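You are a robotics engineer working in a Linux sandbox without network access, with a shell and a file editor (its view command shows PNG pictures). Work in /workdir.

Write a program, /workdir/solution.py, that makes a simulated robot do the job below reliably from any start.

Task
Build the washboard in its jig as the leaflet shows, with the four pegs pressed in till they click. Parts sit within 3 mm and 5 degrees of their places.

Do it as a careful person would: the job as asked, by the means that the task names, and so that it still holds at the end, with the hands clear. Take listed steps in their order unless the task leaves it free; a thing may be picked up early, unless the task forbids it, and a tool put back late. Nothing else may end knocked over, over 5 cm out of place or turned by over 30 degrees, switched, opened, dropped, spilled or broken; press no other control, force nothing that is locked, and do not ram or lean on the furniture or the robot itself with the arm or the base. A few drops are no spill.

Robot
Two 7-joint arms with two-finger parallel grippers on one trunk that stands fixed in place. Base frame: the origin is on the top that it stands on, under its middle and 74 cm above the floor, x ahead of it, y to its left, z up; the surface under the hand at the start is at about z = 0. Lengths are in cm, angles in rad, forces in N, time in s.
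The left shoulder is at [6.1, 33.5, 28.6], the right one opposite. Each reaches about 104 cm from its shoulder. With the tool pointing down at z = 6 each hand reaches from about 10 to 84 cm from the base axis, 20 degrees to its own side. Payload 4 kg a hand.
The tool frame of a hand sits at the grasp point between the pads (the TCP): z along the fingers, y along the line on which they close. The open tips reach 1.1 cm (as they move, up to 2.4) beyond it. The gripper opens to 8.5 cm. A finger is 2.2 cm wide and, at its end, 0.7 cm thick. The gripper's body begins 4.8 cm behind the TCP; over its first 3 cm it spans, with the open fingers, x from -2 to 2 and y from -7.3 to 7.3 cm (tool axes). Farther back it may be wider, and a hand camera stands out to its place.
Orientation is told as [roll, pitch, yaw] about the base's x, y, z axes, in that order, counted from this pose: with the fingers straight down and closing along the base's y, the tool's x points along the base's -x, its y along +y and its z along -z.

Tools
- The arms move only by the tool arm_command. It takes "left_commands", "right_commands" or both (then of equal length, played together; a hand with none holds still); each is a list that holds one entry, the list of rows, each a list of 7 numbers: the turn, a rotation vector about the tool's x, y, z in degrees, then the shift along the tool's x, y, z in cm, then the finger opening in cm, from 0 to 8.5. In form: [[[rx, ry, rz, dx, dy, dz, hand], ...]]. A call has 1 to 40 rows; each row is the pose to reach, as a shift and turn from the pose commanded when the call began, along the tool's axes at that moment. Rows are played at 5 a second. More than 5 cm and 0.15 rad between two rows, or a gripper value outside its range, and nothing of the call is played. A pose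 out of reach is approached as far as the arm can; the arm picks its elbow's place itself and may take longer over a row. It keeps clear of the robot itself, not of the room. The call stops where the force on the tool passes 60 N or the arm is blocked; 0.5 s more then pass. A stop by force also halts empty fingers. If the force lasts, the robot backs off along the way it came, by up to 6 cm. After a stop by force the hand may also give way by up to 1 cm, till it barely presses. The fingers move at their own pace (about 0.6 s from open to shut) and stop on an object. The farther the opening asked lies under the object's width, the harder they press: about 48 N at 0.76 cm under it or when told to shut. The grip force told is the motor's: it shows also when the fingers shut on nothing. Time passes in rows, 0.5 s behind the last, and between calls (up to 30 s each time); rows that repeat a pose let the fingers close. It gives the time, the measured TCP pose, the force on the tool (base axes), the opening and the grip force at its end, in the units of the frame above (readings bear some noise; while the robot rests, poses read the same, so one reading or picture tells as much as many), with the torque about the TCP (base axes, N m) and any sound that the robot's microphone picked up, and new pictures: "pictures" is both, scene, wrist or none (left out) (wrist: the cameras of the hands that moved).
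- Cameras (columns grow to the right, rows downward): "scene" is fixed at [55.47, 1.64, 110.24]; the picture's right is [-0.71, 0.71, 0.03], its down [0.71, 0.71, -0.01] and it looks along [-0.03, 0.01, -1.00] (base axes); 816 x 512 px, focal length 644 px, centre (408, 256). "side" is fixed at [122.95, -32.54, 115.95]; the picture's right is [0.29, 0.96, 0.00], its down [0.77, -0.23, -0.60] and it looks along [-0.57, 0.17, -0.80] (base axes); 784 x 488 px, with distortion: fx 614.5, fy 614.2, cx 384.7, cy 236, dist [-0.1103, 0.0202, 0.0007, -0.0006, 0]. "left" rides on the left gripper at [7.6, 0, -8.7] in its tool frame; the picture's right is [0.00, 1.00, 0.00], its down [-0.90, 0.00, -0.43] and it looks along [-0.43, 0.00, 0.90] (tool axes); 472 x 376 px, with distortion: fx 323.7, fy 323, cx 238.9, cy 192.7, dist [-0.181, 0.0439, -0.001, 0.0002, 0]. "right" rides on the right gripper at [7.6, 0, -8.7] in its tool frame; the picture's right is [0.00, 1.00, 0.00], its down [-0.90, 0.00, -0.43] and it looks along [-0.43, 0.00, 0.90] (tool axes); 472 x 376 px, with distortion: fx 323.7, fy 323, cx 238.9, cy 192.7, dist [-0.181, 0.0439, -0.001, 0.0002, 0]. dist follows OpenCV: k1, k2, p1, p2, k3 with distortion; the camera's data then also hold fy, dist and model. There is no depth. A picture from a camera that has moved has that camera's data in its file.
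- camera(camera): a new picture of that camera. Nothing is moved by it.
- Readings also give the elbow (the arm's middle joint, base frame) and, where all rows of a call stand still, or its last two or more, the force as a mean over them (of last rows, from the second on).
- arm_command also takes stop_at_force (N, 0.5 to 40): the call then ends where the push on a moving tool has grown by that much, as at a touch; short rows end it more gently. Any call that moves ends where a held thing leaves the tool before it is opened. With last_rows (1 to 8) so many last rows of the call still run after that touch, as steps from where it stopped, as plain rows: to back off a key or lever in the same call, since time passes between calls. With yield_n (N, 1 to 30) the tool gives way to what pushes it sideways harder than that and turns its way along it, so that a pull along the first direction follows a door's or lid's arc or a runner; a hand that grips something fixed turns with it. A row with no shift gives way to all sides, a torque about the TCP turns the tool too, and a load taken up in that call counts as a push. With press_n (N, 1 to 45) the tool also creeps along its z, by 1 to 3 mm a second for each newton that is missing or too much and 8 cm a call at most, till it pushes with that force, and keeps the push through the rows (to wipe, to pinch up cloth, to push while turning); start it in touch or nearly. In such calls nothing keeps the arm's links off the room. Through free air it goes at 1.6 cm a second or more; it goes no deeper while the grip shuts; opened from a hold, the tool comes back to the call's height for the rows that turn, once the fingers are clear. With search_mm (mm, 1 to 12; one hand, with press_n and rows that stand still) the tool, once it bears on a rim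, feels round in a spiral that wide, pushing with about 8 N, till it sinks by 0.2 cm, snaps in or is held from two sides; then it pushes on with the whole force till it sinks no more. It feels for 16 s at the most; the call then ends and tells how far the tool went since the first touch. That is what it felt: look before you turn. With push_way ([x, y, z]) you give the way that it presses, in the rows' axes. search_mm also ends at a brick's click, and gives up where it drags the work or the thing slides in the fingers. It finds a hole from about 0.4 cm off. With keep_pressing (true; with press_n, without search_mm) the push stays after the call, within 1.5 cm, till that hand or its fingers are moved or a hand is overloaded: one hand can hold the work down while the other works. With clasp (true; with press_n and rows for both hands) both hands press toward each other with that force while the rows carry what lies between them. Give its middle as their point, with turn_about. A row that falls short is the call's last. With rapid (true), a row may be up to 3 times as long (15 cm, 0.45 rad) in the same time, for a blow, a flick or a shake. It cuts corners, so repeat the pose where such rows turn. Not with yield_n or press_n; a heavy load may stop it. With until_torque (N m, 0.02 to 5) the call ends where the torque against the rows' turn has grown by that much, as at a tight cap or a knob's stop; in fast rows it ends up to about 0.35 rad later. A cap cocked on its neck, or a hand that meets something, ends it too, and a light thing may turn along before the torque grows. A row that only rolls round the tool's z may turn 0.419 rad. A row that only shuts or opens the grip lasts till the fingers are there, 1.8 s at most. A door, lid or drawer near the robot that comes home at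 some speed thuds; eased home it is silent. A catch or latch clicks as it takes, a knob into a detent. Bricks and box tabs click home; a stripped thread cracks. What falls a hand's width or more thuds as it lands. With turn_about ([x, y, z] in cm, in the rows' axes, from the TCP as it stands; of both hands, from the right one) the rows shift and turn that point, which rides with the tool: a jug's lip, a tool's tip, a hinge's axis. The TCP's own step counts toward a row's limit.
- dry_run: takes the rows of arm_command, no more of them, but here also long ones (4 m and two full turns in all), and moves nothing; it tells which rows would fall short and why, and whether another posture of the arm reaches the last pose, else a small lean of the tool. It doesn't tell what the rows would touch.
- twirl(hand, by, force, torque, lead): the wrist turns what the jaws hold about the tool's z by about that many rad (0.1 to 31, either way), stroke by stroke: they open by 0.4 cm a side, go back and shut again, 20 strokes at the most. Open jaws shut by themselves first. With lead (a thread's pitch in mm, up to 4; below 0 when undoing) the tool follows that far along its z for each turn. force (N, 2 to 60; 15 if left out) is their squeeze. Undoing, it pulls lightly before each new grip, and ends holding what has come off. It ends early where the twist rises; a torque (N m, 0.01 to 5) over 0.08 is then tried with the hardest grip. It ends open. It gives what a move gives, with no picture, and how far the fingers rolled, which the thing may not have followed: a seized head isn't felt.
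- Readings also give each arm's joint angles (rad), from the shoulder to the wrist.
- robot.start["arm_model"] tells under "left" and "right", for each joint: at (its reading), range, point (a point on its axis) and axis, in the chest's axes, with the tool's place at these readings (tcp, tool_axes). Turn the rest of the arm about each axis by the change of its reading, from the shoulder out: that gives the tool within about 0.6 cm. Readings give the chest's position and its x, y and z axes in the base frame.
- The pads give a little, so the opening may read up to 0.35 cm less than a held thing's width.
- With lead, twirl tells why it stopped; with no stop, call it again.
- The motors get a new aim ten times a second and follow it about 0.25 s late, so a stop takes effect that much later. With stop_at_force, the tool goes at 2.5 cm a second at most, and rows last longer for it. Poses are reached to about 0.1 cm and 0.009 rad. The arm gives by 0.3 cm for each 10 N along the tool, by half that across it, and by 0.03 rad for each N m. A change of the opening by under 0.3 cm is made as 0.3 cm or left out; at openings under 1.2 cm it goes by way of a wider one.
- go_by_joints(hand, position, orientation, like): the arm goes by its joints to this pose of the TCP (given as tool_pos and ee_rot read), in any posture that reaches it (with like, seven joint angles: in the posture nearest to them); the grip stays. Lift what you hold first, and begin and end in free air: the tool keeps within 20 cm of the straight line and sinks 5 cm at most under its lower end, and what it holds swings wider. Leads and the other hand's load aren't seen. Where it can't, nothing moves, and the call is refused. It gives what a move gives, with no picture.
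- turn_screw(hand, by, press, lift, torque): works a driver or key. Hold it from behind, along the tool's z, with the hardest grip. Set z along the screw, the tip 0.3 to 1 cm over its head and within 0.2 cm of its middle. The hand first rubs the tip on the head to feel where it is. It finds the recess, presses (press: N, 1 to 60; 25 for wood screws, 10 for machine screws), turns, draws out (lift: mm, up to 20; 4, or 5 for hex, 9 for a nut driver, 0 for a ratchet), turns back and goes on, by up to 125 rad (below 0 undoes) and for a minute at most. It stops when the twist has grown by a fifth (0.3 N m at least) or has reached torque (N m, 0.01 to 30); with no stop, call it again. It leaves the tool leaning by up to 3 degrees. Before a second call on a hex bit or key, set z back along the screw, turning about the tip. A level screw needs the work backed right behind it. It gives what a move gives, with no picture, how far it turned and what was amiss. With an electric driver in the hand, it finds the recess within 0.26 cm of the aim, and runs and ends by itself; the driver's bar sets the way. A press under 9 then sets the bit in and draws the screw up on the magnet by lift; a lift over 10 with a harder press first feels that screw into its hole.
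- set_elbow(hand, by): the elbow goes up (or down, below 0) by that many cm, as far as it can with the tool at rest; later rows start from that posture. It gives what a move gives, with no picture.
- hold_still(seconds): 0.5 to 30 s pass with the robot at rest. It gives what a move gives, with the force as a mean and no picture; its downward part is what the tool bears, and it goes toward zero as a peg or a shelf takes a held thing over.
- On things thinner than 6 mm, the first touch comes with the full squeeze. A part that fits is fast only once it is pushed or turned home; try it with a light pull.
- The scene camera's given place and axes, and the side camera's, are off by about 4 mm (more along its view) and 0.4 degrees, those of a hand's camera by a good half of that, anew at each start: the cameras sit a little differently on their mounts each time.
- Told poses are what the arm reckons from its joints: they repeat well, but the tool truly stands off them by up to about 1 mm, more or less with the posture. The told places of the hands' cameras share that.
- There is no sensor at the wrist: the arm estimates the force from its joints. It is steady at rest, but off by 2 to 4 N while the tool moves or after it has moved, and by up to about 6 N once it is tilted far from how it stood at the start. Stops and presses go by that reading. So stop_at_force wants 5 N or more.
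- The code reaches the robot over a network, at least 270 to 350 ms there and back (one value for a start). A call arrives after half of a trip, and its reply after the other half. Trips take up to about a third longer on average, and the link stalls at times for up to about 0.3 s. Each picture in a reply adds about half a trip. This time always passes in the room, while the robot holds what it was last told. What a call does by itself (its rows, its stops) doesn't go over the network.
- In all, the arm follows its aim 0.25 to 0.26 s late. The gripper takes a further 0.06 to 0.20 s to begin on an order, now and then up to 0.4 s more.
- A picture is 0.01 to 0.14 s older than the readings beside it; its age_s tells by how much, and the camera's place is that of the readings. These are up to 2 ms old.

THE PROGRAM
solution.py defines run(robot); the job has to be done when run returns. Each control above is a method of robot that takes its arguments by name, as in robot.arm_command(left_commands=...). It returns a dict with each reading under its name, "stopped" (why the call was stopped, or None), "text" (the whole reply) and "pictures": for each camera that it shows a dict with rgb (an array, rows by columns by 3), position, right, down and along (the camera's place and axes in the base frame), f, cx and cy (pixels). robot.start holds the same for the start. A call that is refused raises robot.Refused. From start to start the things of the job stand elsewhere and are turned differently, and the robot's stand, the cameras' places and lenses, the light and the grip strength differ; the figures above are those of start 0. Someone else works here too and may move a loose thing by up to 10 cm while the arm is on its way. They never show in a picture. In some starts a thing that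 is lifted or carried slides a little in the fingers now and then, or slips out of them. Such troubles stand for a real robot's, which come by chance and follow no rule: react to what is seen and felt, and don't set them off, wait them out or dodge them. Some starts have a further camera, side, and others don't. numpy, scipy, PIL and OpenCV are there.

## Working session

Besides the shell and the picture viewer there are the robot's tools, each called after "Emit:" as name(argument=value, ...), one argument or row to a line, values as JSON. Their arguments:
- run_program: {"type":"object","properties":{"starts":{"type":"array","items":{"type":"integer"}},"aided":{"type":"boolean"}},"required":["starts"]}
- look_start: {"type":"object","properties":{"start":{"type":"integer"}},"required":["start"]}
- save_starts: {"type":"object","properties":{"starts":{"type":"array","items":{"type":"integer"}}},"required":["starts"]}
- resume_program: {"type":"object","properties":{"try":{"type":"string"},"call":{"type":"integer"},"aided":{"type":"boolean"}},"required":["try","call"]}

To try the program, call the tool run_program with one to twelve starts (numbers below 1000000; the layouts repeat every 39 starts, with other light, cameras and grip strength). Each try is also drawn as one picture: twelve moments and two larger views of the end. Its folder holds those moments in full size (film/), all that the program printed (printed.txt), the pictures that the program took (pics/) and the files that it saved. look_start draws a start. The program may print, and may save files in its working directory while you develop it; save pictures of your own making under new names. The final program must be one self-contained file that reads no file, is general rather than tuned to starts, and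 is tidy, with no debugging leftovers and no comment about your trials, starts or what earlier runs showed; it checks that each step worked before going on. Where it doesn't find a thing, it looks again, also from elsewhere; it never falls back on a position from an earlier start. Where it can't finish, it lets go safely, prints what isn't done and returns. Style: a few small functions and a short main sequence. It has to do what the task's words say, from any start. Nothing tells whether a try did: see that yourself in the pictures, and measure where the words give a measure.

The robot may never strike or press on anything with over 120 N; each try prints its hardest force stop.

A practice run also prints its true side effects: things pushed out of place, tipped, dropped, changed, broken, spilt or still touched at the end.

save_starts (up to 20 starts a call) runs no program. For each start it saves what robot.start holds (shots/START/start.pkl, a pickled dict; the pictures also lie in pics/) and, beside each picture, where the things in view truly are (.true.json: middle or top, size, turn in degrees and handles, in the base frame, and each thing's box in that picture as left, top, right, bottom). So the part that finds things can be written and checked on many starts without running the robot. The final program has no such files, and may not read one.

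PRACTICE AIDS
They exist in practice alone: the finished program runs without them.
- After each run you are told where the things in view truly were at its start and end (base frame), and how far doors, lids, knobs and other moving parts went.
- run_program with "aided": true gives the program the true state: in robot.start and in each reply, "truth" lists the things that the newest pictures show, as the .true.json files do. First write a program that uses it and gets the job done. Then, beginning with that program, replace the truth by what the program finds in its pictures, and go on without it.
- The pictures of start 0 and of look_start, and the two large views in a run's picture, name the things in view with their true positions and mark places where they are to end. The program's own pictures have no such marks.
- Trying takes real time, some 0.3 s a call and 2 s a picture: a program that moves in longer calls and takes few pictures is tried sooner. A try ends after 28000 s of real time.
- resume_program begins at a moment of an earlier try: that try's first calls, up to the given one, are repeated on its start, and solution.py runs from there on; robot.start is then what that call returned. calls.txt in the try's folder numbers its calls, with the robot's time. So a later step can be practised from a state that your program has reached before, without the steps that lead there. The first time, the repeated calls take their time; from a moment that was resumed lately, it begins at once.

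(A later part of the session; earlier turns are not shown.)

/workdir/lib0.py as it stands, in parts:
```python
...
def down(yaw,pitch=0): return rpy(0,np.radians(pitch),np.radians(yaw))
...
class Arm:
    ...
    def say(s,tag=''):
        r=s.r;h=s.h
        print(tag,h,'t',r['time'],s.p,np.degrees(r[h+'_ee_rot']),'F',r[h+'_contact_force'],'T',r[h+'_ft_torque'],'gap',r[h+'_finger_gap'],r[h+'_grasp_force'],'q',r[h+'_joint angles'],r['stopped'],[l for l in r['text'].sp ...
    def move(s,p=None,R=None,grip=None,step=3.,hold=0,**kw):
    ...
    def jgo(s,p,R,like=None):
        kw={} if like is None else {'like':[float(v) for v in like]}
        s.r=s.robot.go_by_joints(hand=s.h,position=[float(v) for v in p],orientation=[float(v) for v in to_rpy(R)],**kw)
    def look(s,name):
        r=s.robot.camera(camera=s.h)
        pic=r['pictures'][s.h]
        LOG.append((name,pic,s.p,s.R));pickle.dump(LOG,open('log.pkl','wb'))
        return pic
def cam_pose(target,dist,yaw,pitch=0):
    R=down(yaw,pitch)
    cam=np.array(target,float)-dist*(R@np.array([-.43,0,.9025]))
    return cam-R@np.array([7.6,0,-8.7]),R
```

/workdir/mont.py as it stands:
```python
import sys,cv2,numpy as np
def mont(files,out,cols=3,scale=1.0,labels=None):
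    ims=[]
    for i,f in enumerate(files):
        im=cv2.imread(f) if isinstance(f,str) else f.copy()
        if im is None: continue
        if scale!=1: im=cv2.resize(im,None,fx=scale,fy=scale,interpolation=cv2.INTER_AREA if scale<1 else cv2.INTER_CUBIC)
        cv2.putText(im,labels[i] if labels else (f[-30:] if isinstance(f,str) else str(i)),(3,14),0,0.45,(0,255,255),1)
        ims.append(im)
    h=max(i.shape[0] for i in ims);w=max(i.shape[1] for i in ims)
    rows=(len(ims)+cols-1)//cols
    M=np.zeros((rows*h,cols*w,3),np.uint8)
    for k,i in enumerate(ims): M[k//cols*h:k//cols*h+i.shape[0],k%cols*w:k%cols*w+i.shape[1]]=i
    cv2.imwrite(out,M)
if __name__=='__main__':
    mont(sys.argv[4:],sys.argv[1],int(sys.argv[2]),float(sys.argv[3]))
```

Emit:
run_program(
  starts=[6],
)

```text
start 6: the program ran to its end; ended at 92 s after 60 calls; force stops 6, the hardest at 103 N; side effects: none; picture: runs/004_start6/film.png
truly, at the start (base frame, cm): washboard jig middle [45.2, -1.9, 1.0], turned 96.0 degrees; washboard leg middle [66.1, -2.9, 1.8], turned 94.0 degrees; washboard leg middle [59.5, -3.4, 1.8], turned 94.0 degrees; washboard rail middle [59.1, -36.2, 9.4], turned 90.0 degrees; washboard rail middle [52.7, -36.2, 9.4], turned 90.0 degrees; washboard rail middle [46.3, -36.2, 9.4], turned 90.0 degrees; washboard rail middle [39.9, -36.2, 9.4], turned 90.0 degrees; head board middle [51.9, 28.7, 7.3], turned 84.0 degrees; ribbed panel middle [43.7, 29.6, 7.3], turned 84.0 degrees; peg middle [59.1, -29.4, 2.2], turned 90.0 degrees; peg middle [52.7, -29.4, 2.2], turned 90.0 degrees; peg middle [46.3, -29.4, 2.2], turned 90.0 degrees; peg middle [39.9, -29.4, 2.2], turned 90.0 degrees; leg board middle [62.8, -3.1, 0.4],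 turned 94.0 degrees; rail board middle [49.5, -33.0, 1.5], turned 90.0 degrees; washboard leaflet middle [21.6, 3.9, 13.3], turned 79.0 degrees
truly, at the end (base frame, cm): washboard jig middle [45.2, -1.9, 1.0], turned 96.0 degrees; washboard leg middle [66.1, -2.9, 1.8], turned 94.0 degrees; washboard leg middle [59.5, -3.4, 1.8], turned 94.0 degrees; washboard rail middle [59.1, -36.2, 9.4], turned 90.0 degrees; washboard rail middle [52.7, -36.2, 9.4], turned 90.0 degrees; washboard rail middle [46.3, -36.2, 9.4], turned 90.0 degrees; washboard rail middle [39.9, -36.2, 9.4], turned 90.0 degrees; head board middle [51.9, 28.7, 7.3], turned 84.0 degrees; ribbed panel middle [43.7, 29.6, 7.3], turned 84.0 degrees; peg middle [59.1, -29.4, 2.2], turned 90.0 degrees; peg middle [52.7, -29.4, 2.2], turned 90.0 degrees; peg middle [46.3, -29.4, 2.2], turned 90.0 degrees; peg middle [39.9, -29.4, 2.2], turned 90.0 degrees; panel board middle [47.7, 29.2, 1.6], turned 84.0 degrees; rail board middle [49.5, -33.0, 1.5], turned 90.0 degrees; washboard leaflet middle [23.2, 5.4, 13.3], turned 77.0 degrees
N']
pan left t 53.6 [52.16 28.94 21.45] [   0.11  -19.88 -179.74] F [1.4, 0.1, -0.7] T [-0.04, 0.38, -0.12] gap 8.48 0.0 q [-2.733, -0.81, -2.335, 1.183, -0.452, 1.696, 0.333] None ["left joints allow a turn about the tool's z of: [2.618, -3.665]", 'stops so far: 6, the hardest at 103 N']
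pan left t 57.3 [48.   25.42 24.76] [ 0.23 -0.23 89.9 ] F [1.0, 0.6, -1.1] T [-0.1, 0.27, -0.05] gap 8.48 0.1 q [-2.564, -0.396, -2.499, 1.628, -0.246, 1.203, 1.688] None ["left joints allow a turn about the tool's z of: [1.571, -5.585]", 'stops so far: 6, the hardest at 103 N']
 right t 61.8 [ 48.02 -29.96  31.91] [ -0.11   0.11 -89.73] F [-2.5, -0.2, -0.2] T [0.02, -0.36, 0.03] gap 8.52 0.0 q [0.712, 0.346, 0.915, 1.52, -0.276, 1.414, 1.792] None ['stops so far: 6, the hardest at 103 N']
rail right t 64.8 [ 49.04 -27.92  30.22] [  0.11   0.11 -89.78] F [-1.7, 0.2, -0.7] T [0.03, -0.2, 0.04] gap 8.52 0.0 q [0.721, 0.38, 0.881, 1.525, -0.298, 1.375, 1.759] None ["right joints allow a turn about the tool's z of: [5.411, -1.396]", 'stops so far: 6, the hardest at 103 N']
rail right t 69.3 [ 46.36 -36.52  23.57] [  0.06  -0.29 -90.18] F [-1.1, -0.3, -0.7] T [0.04, -0.12, 0.15] gap 8.52 0.0 q [0.552, 0.375, 0.873, 1.765, -0.307, 1.145, 1.981] None ["right joints allow a turn about the tool's z of: [5.934, -1.222]", 'stops so far: 6, the hardest at 103 N']
rail right t 74.2 [ 46.31 -33.64  23.91] [ -0.11 -25.1  -89.9 ] F [-2.3, -0.4, -0.2] T [0.21, -0.11, 0.35] gap 8.52 0.0 q [0.953, 0.482, 0.955, 1.758, 0.056, 1.115, 1.496] None ["right joints allow a turn about the tool's z of: [5.76, -1.92]", 'stops so far: 6, the hardest at 103 N']
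rail right t 79.7 [ 46.32 -40.52  24.58] [ -0.23  29.91 -90.07] F [-0.1, -0.6, 0.3] T [0.06, 0.14, 0.36] gap 8.52 0.1 q [-0.01, 0.541, 0.789, 1.621, -0.726, 1.576, 2.536] None ["right joints allow a turn about the tool's z of: [5.934, -0.698]", 'stops so far: 6, the hardest at 103 N']
rail right t 85.8 [ 49.82 -36.3   26.66] [  -0.29    0.   -179.79] F [0.2, -1.1, -1.5] T [0.12, 0.06, 0.0] gap 8.52 0.0 q [0.7, 0.578, 1.276, 1.592, -0.564, 1.396, 0.639] None ["right joints allow a turn about the tool's z of: [4.189, -2.793]", 'stops so far: 6, the hardest at 103 N']
rail right t 91.6 [ 46.24 -34.5   27.12] [ 0.29 19.82 90.3 ] F [-2.2, -0.5, 0.4] T [0.17, -0.28, 0.11] gap 8.52 0.0 q [1.075, 0.991, 1.881, 1.709, -0.698, 1.504, -0.768] None ["right joints allow a turn about the tool's z of: [2.618, -4.887]", 'stops so far: 6, the hardest at 103 N']
```

```bash
cd /workdir; ls runs/004_start6 runs/004_start6/pics | head -70; cut -c1-330 runs/004_start6/printed.txt | head -14; head -12 runs/004_start6/calls.txt | cut -c1-200
```

```text
runs/004_start6:
calls.txt
film
film.png
log.pkl
pics
printed.txt
solution.py

runs/004_start6/pics:
000_left.json
000_left.png
000_right.json
000_right.png
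000_scene.json
000_scene.png
000_side.json
000_side.png
005_left.json
005_left.png
008_left.json
008_left.png
010_left.json
010_left.png
012_left.json
012_left.png
016_left.json
016_left.png
018_left.json
018_left.png
020_left.json
020_left.png
025_left.json
025_left.png
028_left.json
028_left.png
030_left.json
030_left.png
033_left.json
033_left.png
035_left.json
035_left.png
039_left.json
039_left.png
041_left.json
041_left.png
044_left.json
044_left.png
050_right.json
050_right.png
055_right.json
055_right.png
060_right.json
060_right.png
065_right.json
065_right.png
070_right.json
070_right.png
075_right.json
075_right.png
 left t 3.1 [51.91 -0.08 32.05] [-0.11  0.11 89.9 ] F [2.3, -0.2, -0.1] T [-0.09, 0.31, -0.03] gap 0.0 35.8 q [0.668, 0.639, 0.105, 0.913, -0.063, 1.592, 0.988] None ["left joints allow a turn about the tool's z of: [2.269, -4.363]"]
 left t 5.9 [48.07  0.01 29.98] [  0.11  -0.29 169.19] F [2.5, -0.5, -0.9] T [0.15, 0.36, -0.11] gap 0.0 35.8 q [0.876, 0.571, 0.412, 1.131, -0.222, 1.485, -0.316] None ["left joints allow a turn about the tool's z of: [3.84, -3.142]"]
 left t 8.9 [17.38  4.83 33.06] [  0.11  37.3  168.51] F [2.6, -0.1, 1.9] T [-0.12, 0.51, -0.04] gap 0.0 36.1 q [1.703, -0.077, -0.129, 2.066, 0.674, 1.272, -1.876] None ["left joints allow a turn about the tool's z of: [4.887, -1.047]"]
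 left t 11.6 [16.05 -7.56 26.01] [  0.92  36.1  170.  ] F [-1.1, 0.3, 2.5] T [-0.03, -0.07, 0.14] gap 0.0 35.5 q [1.754, 0.288, -0.028, 1.89, 0.733, 1.1, -1.991] stopped in row 6 (left hand): the force on the tool passed its limit at 73 N (the readings are from after the stop); the commanded pose is now the measured one ["left j
 left t 14.0 [17.24  0.7  26.06] [  2.81  35.58 170.23] F [-0.3, 2.4, 6.1] T [-0.17, 0.26, 0.08] gap 0.0 35.9 q [1.737, 0.089, -0.054, 2.143, 0.752, 1.033, -2.042] stopped in row 5 (left hand): the force on the tool passed its limit at 73 N (the readings are from after the stop); the commanded pose is now the measured one ["left
 left t 16.4 [19.19 10.95 25.99] [  2.58  35.52 169.71] F [2.3, 0.9, 2.5] T [-0.07, -0.03, 0.06] gap 0.0 35.8 q [1.689, -0.169, -0.093, 2.382, 0.724, 1.028, -2.004] stopped in row 6 (left hand): the force on the tool passed its limit at 71 N (the readings are from after the stop); the commanded pose is now the measured one ['lef
 left t 21.9 [23.98 13.93 18.89] [  0.8   29.16 168.97] F [0.6, 0.2, 0.5] T [-0.08, -0.01, -0.15] gap 0.0 35.9 q [-0.108, -0.255, -1.171, 2.527, 0.389, 0.403, -1.232] stopped in row 5 (left hand): the force on the tool passed its limit at 60 N (the readings are from after the stop); the commanded pose is now the measured one ['l
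 left t 24.0 [24.37  9.77 18.37] [  1.03  23.61 168.22] F [1.0, -1.0, -1.5] T [0.05, -0.04, 0.01] gap 0.0 35.6 q [-0.627, -0.192, -1.655, 2.391, 0.236, 0.456, -1.044] stopped in row 3 (left hand): the force on the tool passed its limit at 103 N (the readings are from after the stop); the commanded pose is now the measured one ["
 left t 26.1 [23.85  1.56 18.35] [  0.63  23.72 169.02] F [1.9, 2.0, 0.2] T [-0.36, 0.2, -0.05] gap 0.0 35.7 q [-0.922, -0.379, -1.976, 2.183, -0.047, 0.541, -0.899] stopped in row 5 (left hand): the force on the tool passed its limit at 78 N (the readings are from after the stop); the commanded pose is now the measured one ["le
jig left t 31.8 [52.94 -1.99 24.69] [   0.      0.11 -179.68] F [1.1, 0.8, 0.2] T [-0.06, 0.01, -0.12] gap 8.48 0.1 q [-2.208, -0.806, -2.34, 0.997, -0.545, 1.525, -0.29] None ["left joints allow a turn about the tool's z of: [3.491, -2.967]", 'stops so far: 6, the hardest at 103 N']
jigH left t 34.7 [ 46.02 -16.11   8.59] [ -0.17   0.   179.68] F [1.4, 1.2, 0.5] T [-0.16, 0.12, -0.04] gap 8.48 0.1 q [-2.005, -1.058, -2.409, 1.005, -0.651, 1.283, -0.501] None ["left joints allow a turn about the tool's z of: [3.84, -2.618]", 'stops so far: 6, the hardest at 103 N']
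jigF left t 38.0 [44.05 12.09  8.52] [   0.4     0.   -180.02] F [1.8, 0.5, 0.1] T [0.0, 0.26, 0.05] gap 8.48 0.0 q [-2.201, -0.698, -2.389, 1.847, -0.635, 0.85, 0.133] None ["left joints allow a turn about the tool's z of: [3.316, -3.665]", 'stops so far: 6, the hardest at 103 N']
legs left t 42.2 [66.66 -1.89 20.15] [  -0.17    0.   -179.91] F [2.1, -0.1, 0.8] T [0.23, 0.34, -0.02] gap 8.48 0.1 q [-2.644, -1.243, -2.463, 0.019, -0.672, 1.885, -0.485] None ['left hand out of reach, approached as far as the arm can: row 11 (row 11: joint 4 at its end (1 is at the shoulder); short by 2.2 cm and 0.0 rad)', "
legH left t 45.7 [ 62.52 -12.93   9.46] [   0.29    0.4  -180.02] F [1.2, 0.3, -1.1] T [-0.03, 0.13, 0.06] gap 8.48 0.0 q [-2.482, -1.389, -2.466, 0.026, -0.672, 1.724, -0.642] None ["left joints allow a turn about the tool's z of: [0.0, 0.0]", 'stops so far: 6, the hardest at 103 N']
1 3.1 s arm_command
2 5.9 s arm_command
3 8.9 s arm_command
4 9.2 s camera
5 11.6 s arm_command
6 11.9 s camera
7 14.0 s arm_command
8 14.3 s camera
9 16.4 s arm_command
10 16.7 s camera
11 21.9 s arm_command
12 22.2 s camera
```

View /workdir/runs/004_start6/film.png

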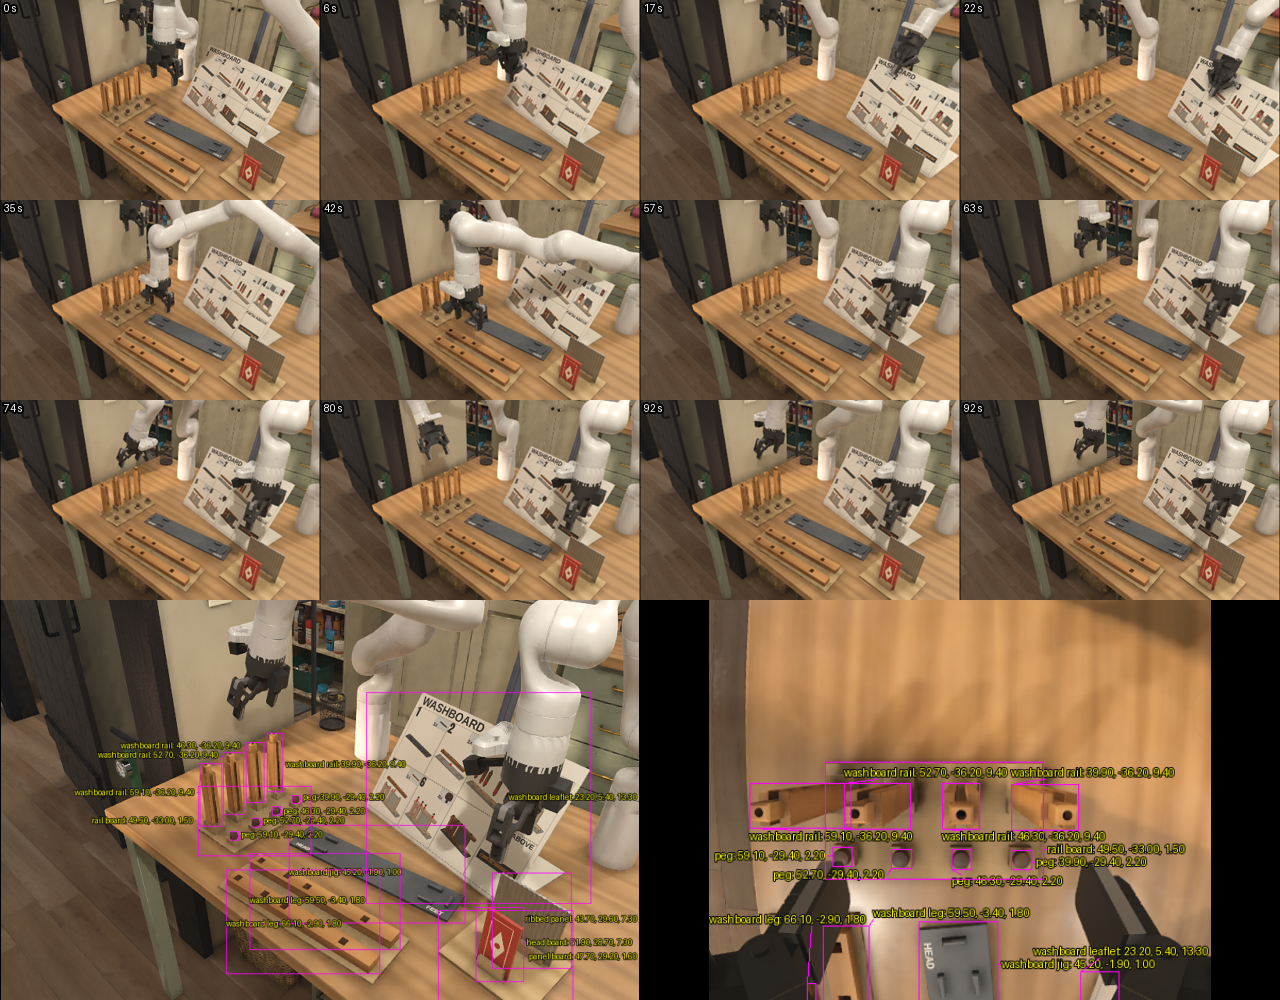

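```bash
cd /workdir; P=runs/004_start6/pics; python3 mont.py v/a.png 3 1.3 $P/{025,028,030,035,039,041}_left.png;  python3 mont.py v/b.png 3 1.3 $P/{050,055,060,065,070}_right.png $P/044_left.png
```

```text
(no output)
```

View /workdir/v/a.png

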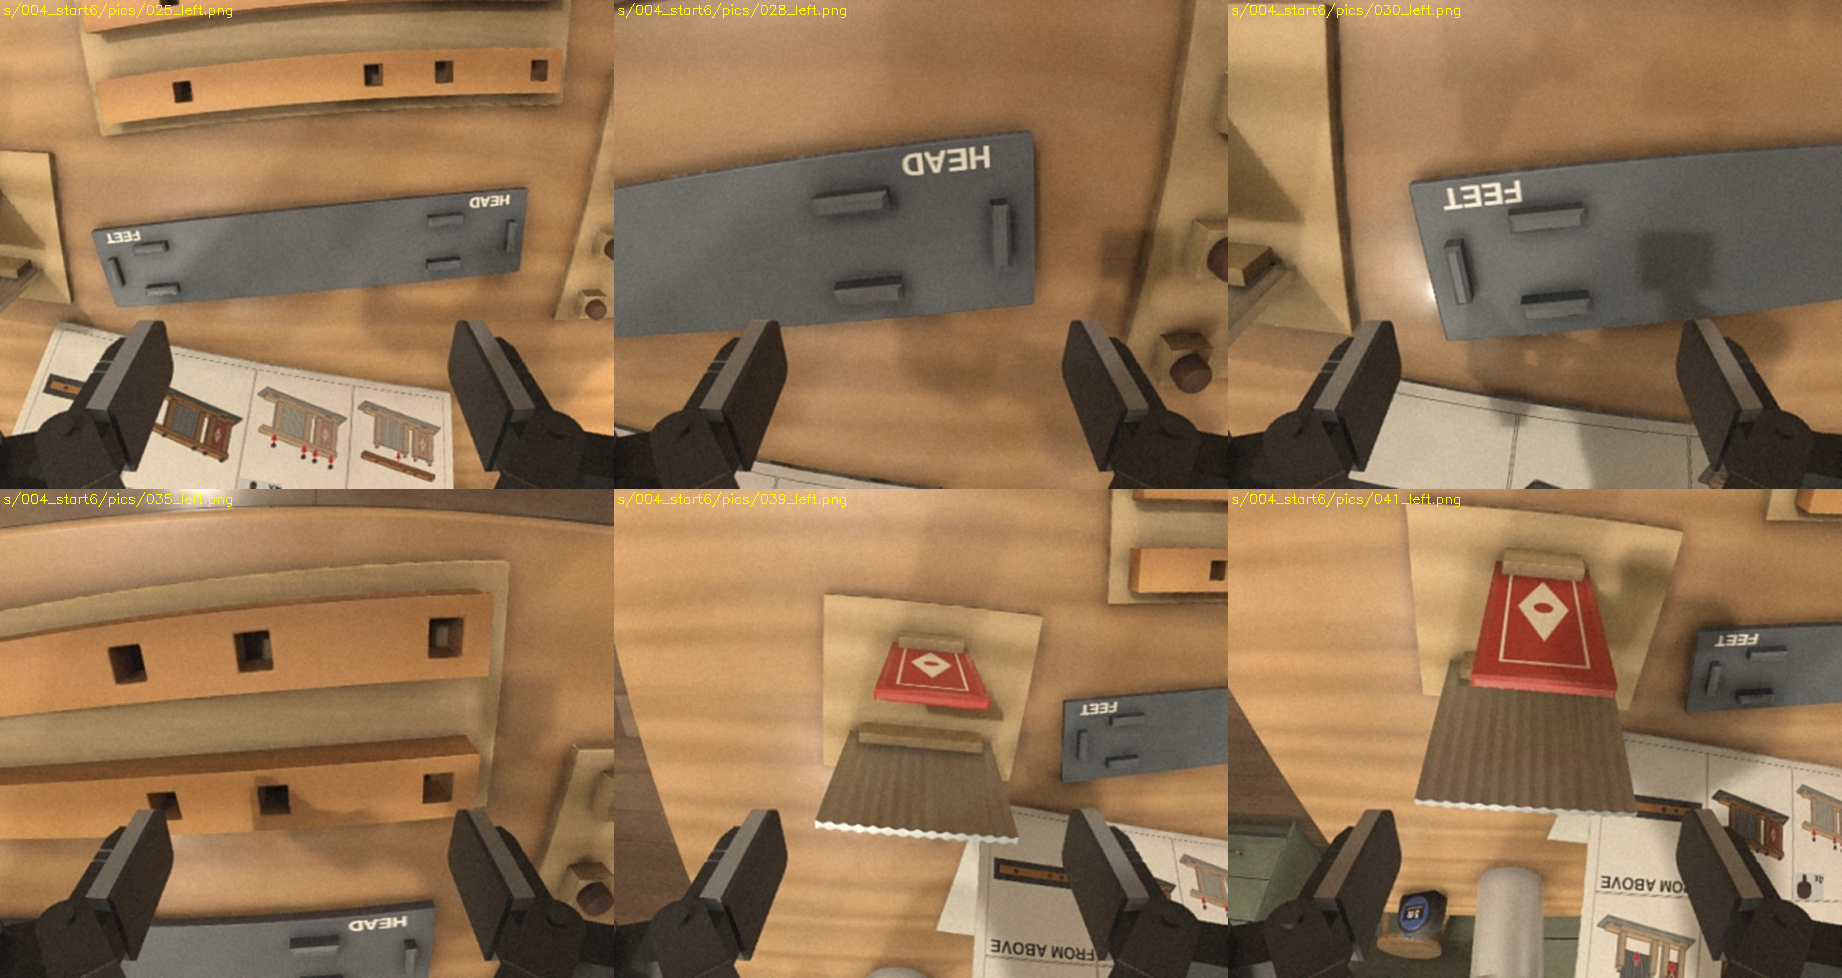

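View /workdir/v/b.png

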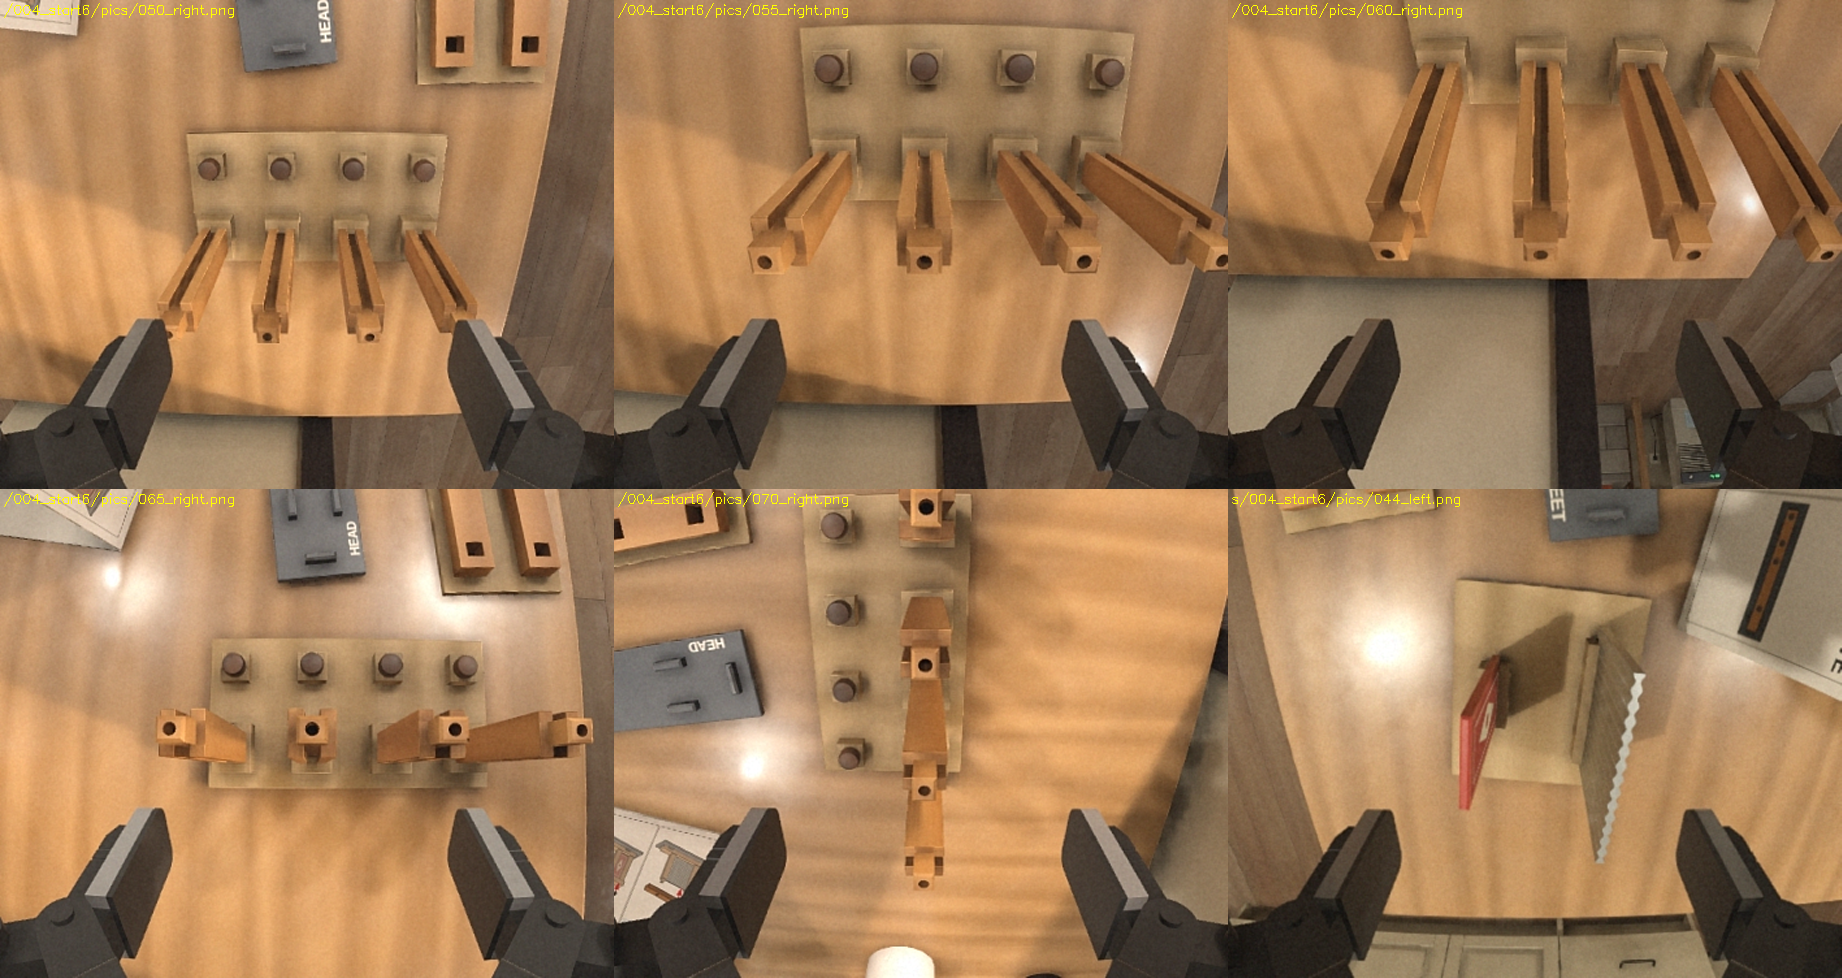

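```bash
cd /workdir; sed -i "s/\[l for l in r\['text'\].split('\\\\n') if not l.startswith(('left_','right_','time','chest'))\]/[l for l in r['text'].split('\\\\n') if not l.startswith(('left_','right_','time','chest','left joints allow','right joints allow','stops so'))]/" lib0.py; grep -n "startswith" lib0.py | cut -c200-; cat lib0.py > solution.py; cat >> solution.py <<'E'
def run(robot):
    L=Arm(robot,'left');Rr=Arm(robot,'right')
    L.move([52,0,32],down(90),grip=8.5);L.say()
    L.move([48,0,30],down(175));L.say()
    a=np.radians(85);u=np.array([np.cos(a),np.sin(a),0]);n=np.array([np.sin(a),-np.cos(a),0])
    up=-n*np.sin(np.radians(27))+np.array([0,0,np.cos(np.radians(27))])
    c=np.array([19.,-3,13.3])+n*2.9
    p,R=cam_pose(c,32,175,-37);L.move(p,R);L.say();L.look('leaf')
    for v in (5,-6):
      for k in (-15,-5,5,15) if v>0 else (15,5,-5,-15):
        p,R=cam_pose(c+u*k+up*v,15,175,-37 if v>0 else -30);L.move(p,R);L.say();L.look('leaf')
    L.move([48,0,30],down(175));
    L.move([48,20,30],down(175));
    Rr.jgo([48,-25,32],down(-90));Rr.say()
    for name,t,d,y,pi in [('peg',[54,-23,1],25,-90,20),('peg',[54,-23,1],15,-90,0),('peg',[56,-25,1],14,-90,-10),('peg',[50,-24,1],14,-90,-10)]:
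        p,R=cam_pose(t,d,y,pi)
        Rr.move([*p[:2],Rr.p[2]],R)
        Rr.move(p,R);Rr.say(name);Rr.look(name)
E
```

```text
[l for l in r['text'].split('\n') if not l.startswith(('left_','right_','time','chest','left joints allow','right joints allow','stops so'))])
```

Emit:
run_program(
  starts=[13],
)

```text
start 13: the program ran to its end; ended at 59 s after 35 calls; force stops 0; side effects: none; picture: runs/005_start13/film.png
truly, at the start (base frame, cm): washboard jig middle [46.0, -3.0, 1.0], turned 90.0 degrees; washboard leg middle [67.1, -1.9, 1.8], turned 90.0 degrees; washboard leg middle [59.3, 1.2, 1.8], turned -79.0 degrees; washboard rail middle [59.1, -36.2, 9.4], turned 90.0 degrees; washboard rail middle [52.7, -36.2, 9.4], turned 90.0 degrees; washboard rail middle [46.3, -36.2, 9.4], turned 90.0 degrees; washboard rail middle [39.9, -36.2, 9.4], turned 90.0 degrees; head board middle [52.2, 29.0, 7.3], turned 90.0 degrees; ribbed panel middle [44.0, 29.0, 7.3], turned 90.0 degrees; peg middle [58.8, -27.2, 1.8], turned 18.0 degrees; peg middle [53.5, -24.1, 1.2], turned 106.0 degrees; peg middle [45.9, -25.0, 1.0], turned -27.0 degrees; peg middle [39.9, -29.4, 2.2], turned 90.0 degrees; leg board middle [61.8, -3.5, 0.4], turned 93.0 degrees; rail board middle [49.5, -33.0, 1.5], turned 90.0 degrees; washboard leaflet middle [19.4, -3.4, 13.3], turned 85.0 degrees
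truly, at the end (base frame, cm): washboard jig middle [46.0, -3.0, 1.0], turned 90.0 degrees; washboard leg middle [67.1, -1.9, 1.8], turned 90.0 degrees; washboard leg middle [59.3, 1.2, 1.8], turned -79.0 degrees; washboard rail middle [59.1, -36.2, 9.4], turned 90.0 degrees; washboard rail middle [52.7, -36.2, 9.4], turned 90.0 degrees; washboard rail middle [46.3, -36.2, 9.4], turned 90.0 degrees; washboard rail middle [39.9, -36.2, 9.4], turned 90.0 degrees; head board middle [52.2, 29.0, 7.3], turned 90.0 degrees; ribbed panel middle [44.0, 29.0, 7.3], turned 90.0 degrees; peg middle [58.8, -27.2, 1.8], turned 18.0 degrees; peg middle [53.5, -24.1, 1.2], turned 106.0 degrees; peg middle [45.9, -25.0, 1.0], turned -27.0 degrees; peg middle [39.9, -29.4, 2.2], turned 90.0 degrees; rail board middle [49.5, -33.0, 1.5], turned 90.0 degrees; leg board middle [61.8, -3.5, 0.4], turned 93.0 degrees; panel board middle [48.0, 29.0, 1.6], turned 90.0 degrees
 [0.925, 0.572, 0.497, 1.147, -0.265, 1.48, -0.384] None []
 left t 8.1 [38.83 -4.64 25.75] [ -0.57 -37.01 175.1 ] F [-4.3, 0.8, 1.7] T [-0.02, -0.99, 0.15] gap 8.52 0.0 q [0.761, 0.927, 0.319, 0.768, -0.548, 2.054, -0.511] None []
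 left t 11.2 [ 20.3  -18.26  22.37] [  0.   -37.01 174.81] F [-2.9, 0.4, 1.2] T [-0.09, -0.74, 0.29] gap 8.52 0.1 q [1.114, 0.869, 0.236, 0.993, -0.649, 1.754, -0.796] None []
 left t 13.4 [21.17 -8.18 22.33] [  0.63 -37.13 174.98] F [-4.5, 1.0, 0.9] T [-0.05, -0.99, 0.29] gap 8.52 0.1 q [1.049, 0.681, 0.267, 1.379, -0.579, 1.632, -0.59] None []
 left t 15.6 [22.06  1.83 22.31] [ -0.11 -36.9  175.1 ] F [-4.0, 0.4, -0.1] T [0.02, -0.6, 0.07] gap 8.52 0.0 q [0.946, 0.546, 0.288, 1.634, -0.475, 1.567, -0.424] None []
 left t 17.8 [22.96 11.65 22.27] [ -0.11 -36.9  175.1 ] F [-3.5, -0.3, 1.1] T [-0.01, -0.75, 0.06] gap 8.52 0.0 q [0.827, 0.445, 0.354, 1.822, -0.368, 1.531, -0.236] None []
 left t 20.0 [27.29 11.34 12.7 ] [ -0.23 -30.42 174.87] F [-4.2, 0.6, 1.0] T [-0.04, -0.86, 0.23] gap 8.52 0.2 q [0.789, 0.604, 0.335, 1.864, -0.391, 1.246, -0.141] None []
 left t 22.2 [26.47  1.27 12.79] [  0.11 -29.91 174.69] F [-2.7, 0.9, 0.0] T [-0.03, -0.55, 0.18] gap 8.52 0.1 q [0.935, 0.681, 0.302, 1.677, -0.476, 1.309, -0.319] None []
 left t 24.4 [25.64 -8.55 12.72] [  0.   -29.91 175.33] F [-3.3, 1.0, 0.8] T [-0.08, -0.77, 0.32] gap 8.52 0.1 q [1.042, 0.799, 0.284, 1.419, -0.543, 1.403, -0.499] None []
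 left t 26.6 [ 24.68 -18.59  12.71] [ -0.17 -29.79 174.81] F [-4.0, 1.7, 0.5] T [-0.05, -0.57, 0.36] gap 8.52 0.0 q [1.105, 0.963, 0.248, 1.049, -0.578, 1.543, -0.7] None []
 right t 44.7 [ 48.02 -25.07  31.96] [ -0.23  -0.11 -89.78] F [1.8, -2.4, -0.3] T [0.4, 0.12, 0.07] gap 8.52 0.1 q [-0.326, 0.379, -0.752, 1.456, 0.26, 1.412, 1.143] None []
peg right t 48.2 [ 53.94 -24.78  15.03] [  0.29  20.23 -89.9 ] F [0.9, -0.7, 0.0] T [0.24, 0.16, 0.08] gap 8.52 0.1 q [-0.497, 0.712, -0.728, 1.637, 0.127, 0.899, 1.407] None []
peg right t 52.0 [ 54.   -24.04   5.81] [  0.    -0.11 -90.18] F [2.6, -2.4, 1.7] T [0.33, 0.49, 0.03] gap 8.52 0.1 q [-0.091, 0.778, -0.44, 1.674, 0.436, 0.789, 1.018] None []
peg right t 54.9 [ 56.01 -25.92   5.19] [ -0.23 -10.08 -89.78] F [0.4, -0.3, 1.1] T [0.01, 0.08, 0.0] gap 8.52 0.0 q [0.045, 0.82, -0.328, 1.576, 0.529, 0.899, 0.934] None []
peg right t 58.0 [ 50.04 -24.83   5.13] [ -0.11 -10.08 -89.78] F [0.1, -1.0, 0.9] T [0.17, 0.09, 0.05] gap 8.52 0.1 q [0.089, 0.733, -0.318, 1.785, 0.546, 0.787, 0.824] None []
```

```bash
cd /workdir; python3 - <<'E'
import pickle,cv2,numpy as np
from mont import mont
L=pickle.load(open('runs/005_start13/log.pkl','rb'))
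ims=[cv2.rotate(p['rgb'][:,:,::-1].copy(),cv2.ROTATE_180) for n,p,_,_ in L if n=='leaf']
mont([i[60:330,90:390] for i in ims[1:5]+ims[5:9][::-1]],'v/a.png',4,1.65)
mont([p['rgb'][:,:,::-1].copy() for n,p,_,_ in L if n=='peg'],'v/b.png',2,1.5)
E
```

```text
(no output)
```

View /workdir/v/a.png

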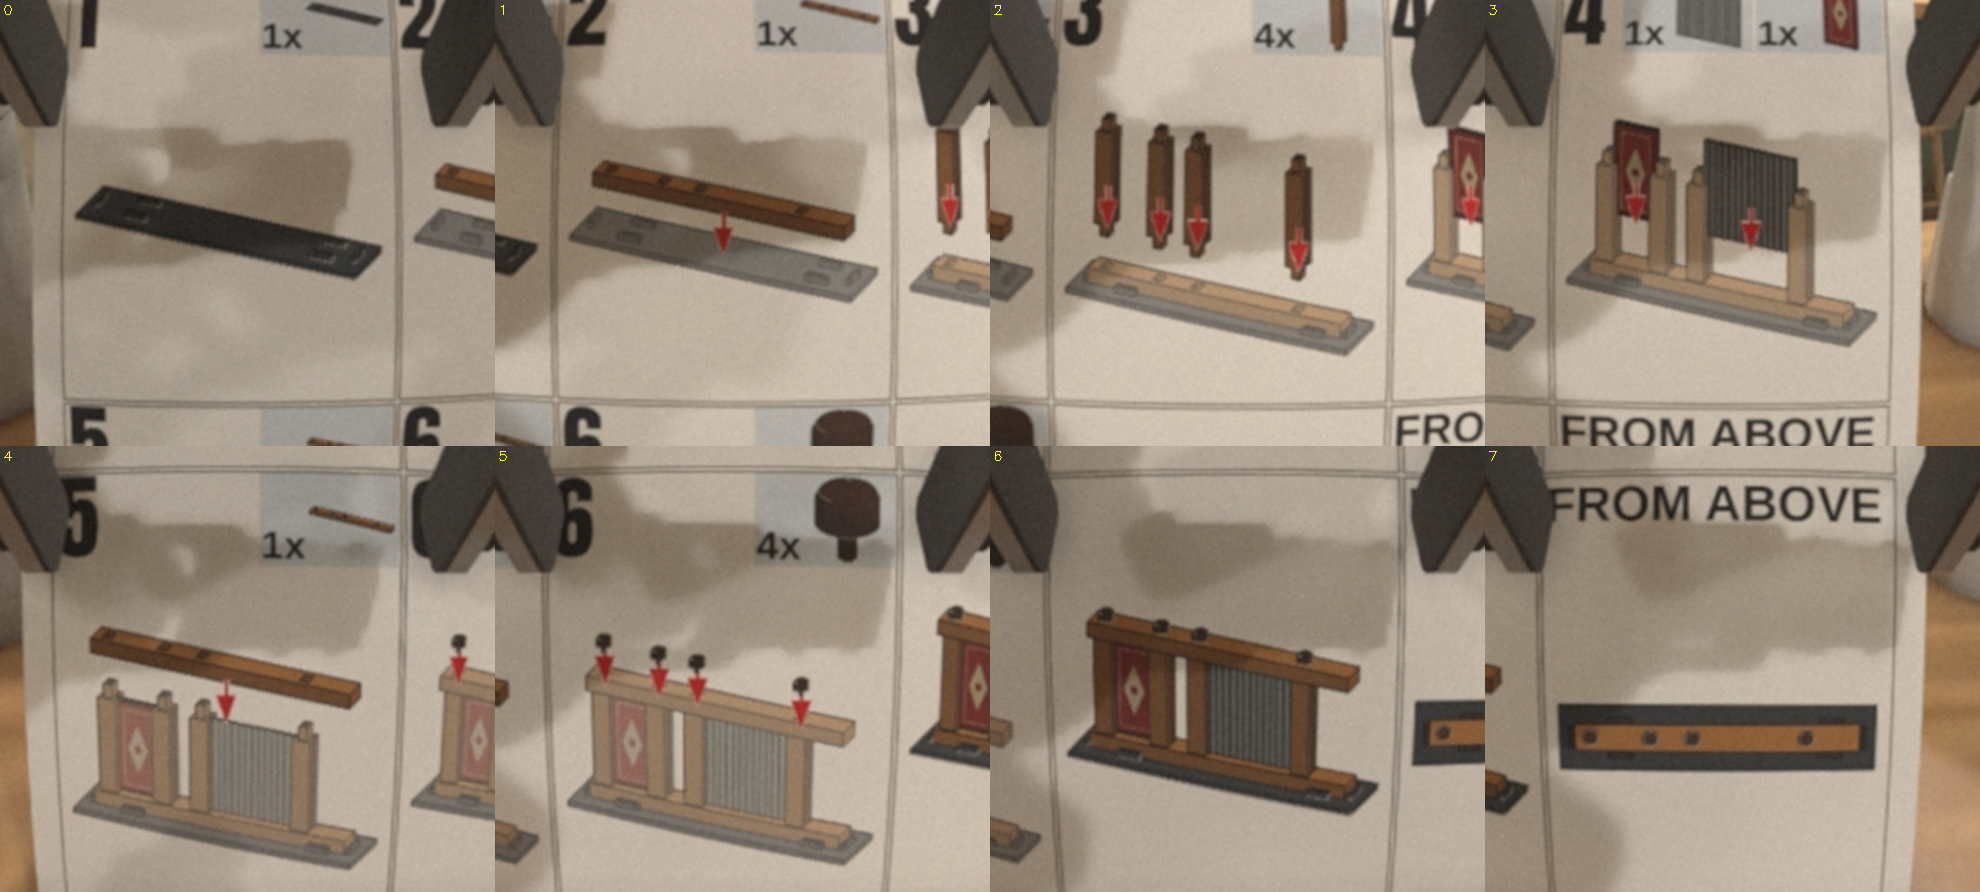

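View /workdir/v/b.png

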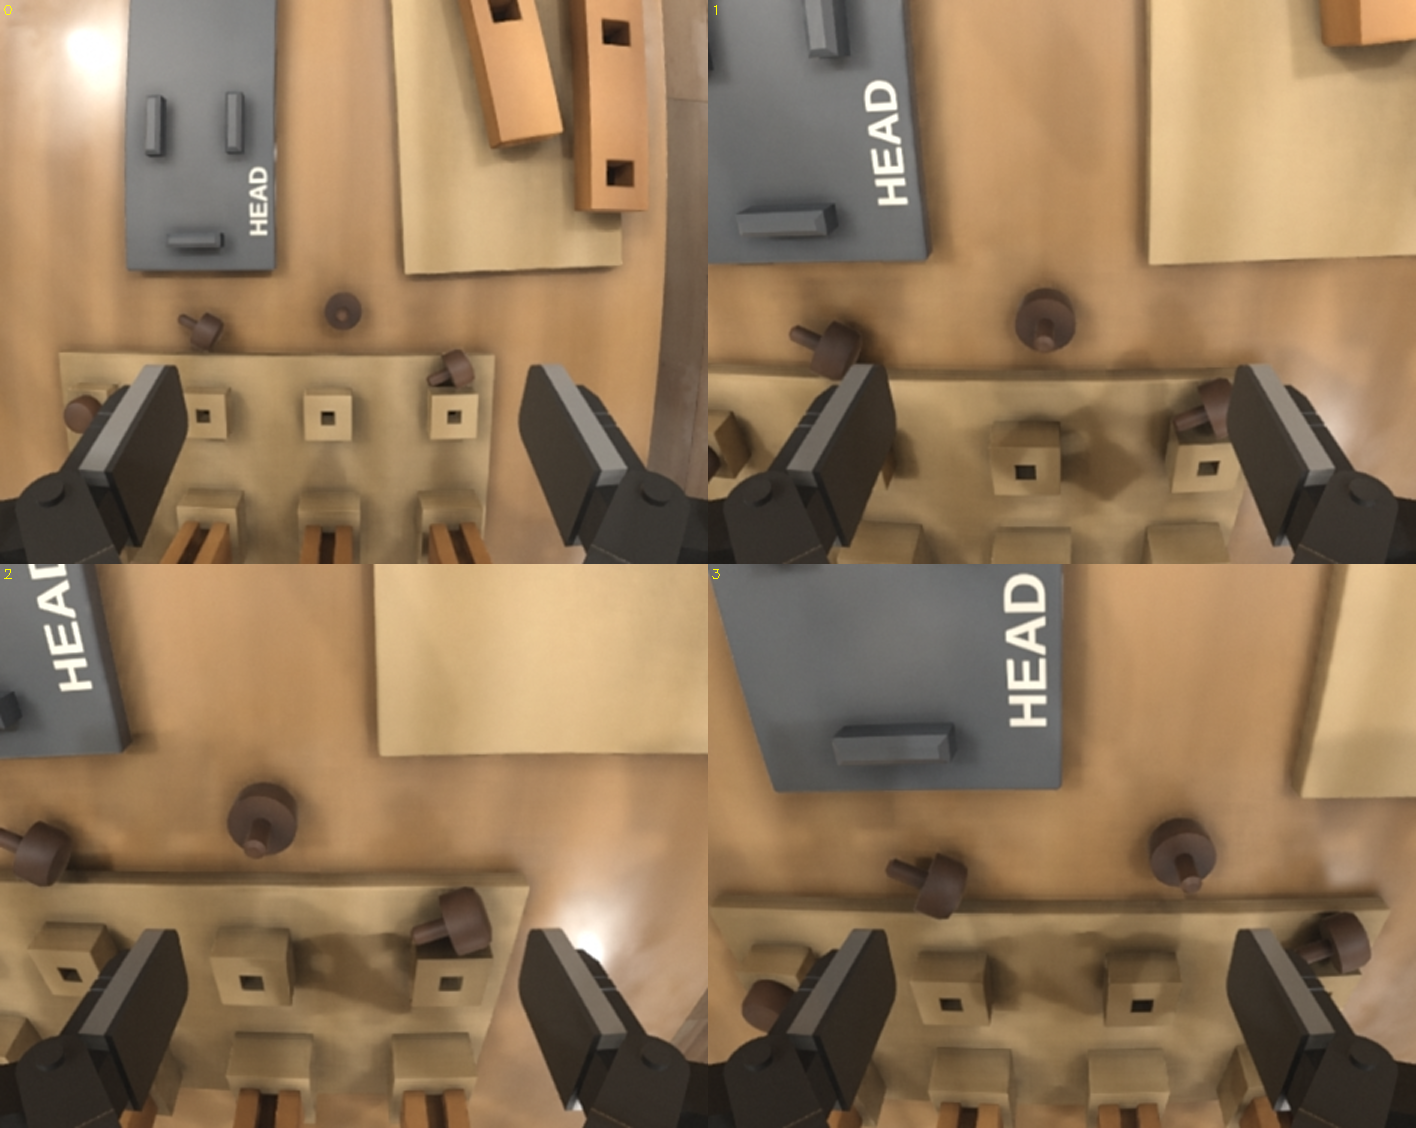

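```bash
cd /workdir; cat > vis0.py <<'E'
import numpy as np,cv2,pickle
from scipy.spatial.transform import Rotation as Rot
np.set_printoptions(precision=3,suppress=True,linewidth=160)
def frame(p=(0,0,0),R=np.eye(3)):
    T=np.eye(4);T[:3,:3]=R;T[:3,3]=p;return T
def twist(v): return frame(v[:3],Rot.from_rotvec(v[3:]).as_matrix())
def flat(x,y,z,yaw): return twist(np.array([x,y,z,0,0,np.radians(yaw)]))
def apply(T,P): return np.asarray(P)@T[:3,:3].T+T[:3,3]
inv=np.linalg.inv
class View:
    def __init__(s,pic,mount=np.zeros(6)):
        s.rgb=pic['rgb'].astype(np.float32)
        s.told=frame(pic['position'],Rot.from_matrix(np.array([pic['right'],pic['down'],pic['along']]).T).as_matrix())
        s.T=s.told@twist(mount)
        s.f=np.array([pic['f'],pic.get('fy',pic['f'])]);s.c=np.array([pic['cx'],pic['cy']]);s.dist=np.array(pic.get('dist',np.zeros(5)),float)
    def lens(s,Q):
        x,y=Q[...,0]/Q[...,2],Q[...,1]/Q[...,2];r=x*x+y*y;k1,k2,p1,p2,k3=s.dist
        g=1+r*(k1+r*(k2+r*k3))
        return np.stack([x*g+2*p1*x*y+p2*(r+2*x*x),y*g+p1*(r+2*y*y)+2*p2*x*y],-1)*s.f+s.c
    def px(s,P): return s.lens(apply(inv(s.T),P))
    def ray(s,uv):
        K=np.array([[s.f[0],0,s.c[0]],[0,s.f[1],s.c[1]],[0,0,1]])
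        q=cv2.undistortPointsIter(np.array(uv,float).reshape(-1,1,2),K,s.dist,None,None,(3,30,1e-8)).reshape(-1,2)
        d=np.c_[q,np.ones(len(q))]@s.T[:3,:3].T
        return d/np.linalg.norm(d,axis=1)[:,None]
    def hit(s,uv,z):
        d=s.ray(uv);return s.T[:3,3]+d*((z-s.T[2,3])/d[:,2])[:,None]
    def ortho(s,T,w,h,res):
        x,y=np.meshgrid(np.arange(-w/2,w/2+1e-6,1/res),np.arange(h/2,-h/2-1e-6,-1/res))
        uv=s.px(apply(T,np.stack([x,y,0*x],-1))).astype(np.float32)
        return cv2.remap(s.rgb,uv[...,0],uv[...,1],cv2.INTER_CUBIC)
def bgr(im): return np.clip(im,0,255).astype(np.uint8)[:,:,::-1].copy()
def grid(im,w,h,res,step=1):
    im=bgr(im)
    for x in range(-int(w/2),int(w/2)+1,step):
        u=int(round((x+w/2)*res));cv2.line(im,(u,0),(u,8),(0,255,255),1);cv2.putText(im,str(x),(u-6,20),0,.35,(0,255,255),1)
        for y in range(-int(h/2),int(h/2)+1,step): cv2.circle(im,(u,int(round((h/2-y)*res))),1,(255,255,0),-1)
    return im
E
python3 - <<'E'
from vis0 import *
L=pickle.load(open('runs/004_start6/log.pkl','rb'))
for i,l in enumerate(L): print(i,l[0],end='; ')
V=[View(l[1]) for l in L]
a=grid(V[7].ortho(flat(45.2,-1.9,.8,96),40,10,45),40,10,45)
b=grid(V[10].ortho(flat(59.5,-3.4,2.8,94),40,5,45),40,5,45)
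c=grid(V[7].ortho(flat(59.5,-3.4,2.8,94),40,5,45),40,5,45)
d=np.hstack([grid(V[8].ortho(flat(45.2,-1.9,.8,96)@flat(-12,0,0,0),20,10,45),20,10,45)[:,:900],grid(V[9].ortho(flat(45.2,-1.9,.8,96)@flat(12,0,0,0),20,10,45),20,10,45)])
cv2.imwrite('v/a.png',np.vstack([a,b,c,d]))
E
```

```text
0 leaf; 1 leaf; 2 leaf; 3 leaf; 4 leaf; 5 leaf; 6 leaf; 7 jig; 8 jigH; 9 jigF; 10 legs; 11 legH; 12 pan; 13 pan; 14 pan; 15 rail; 16 rail; 17 rail; 18 rail; 19 rail; 20 rail; 
```

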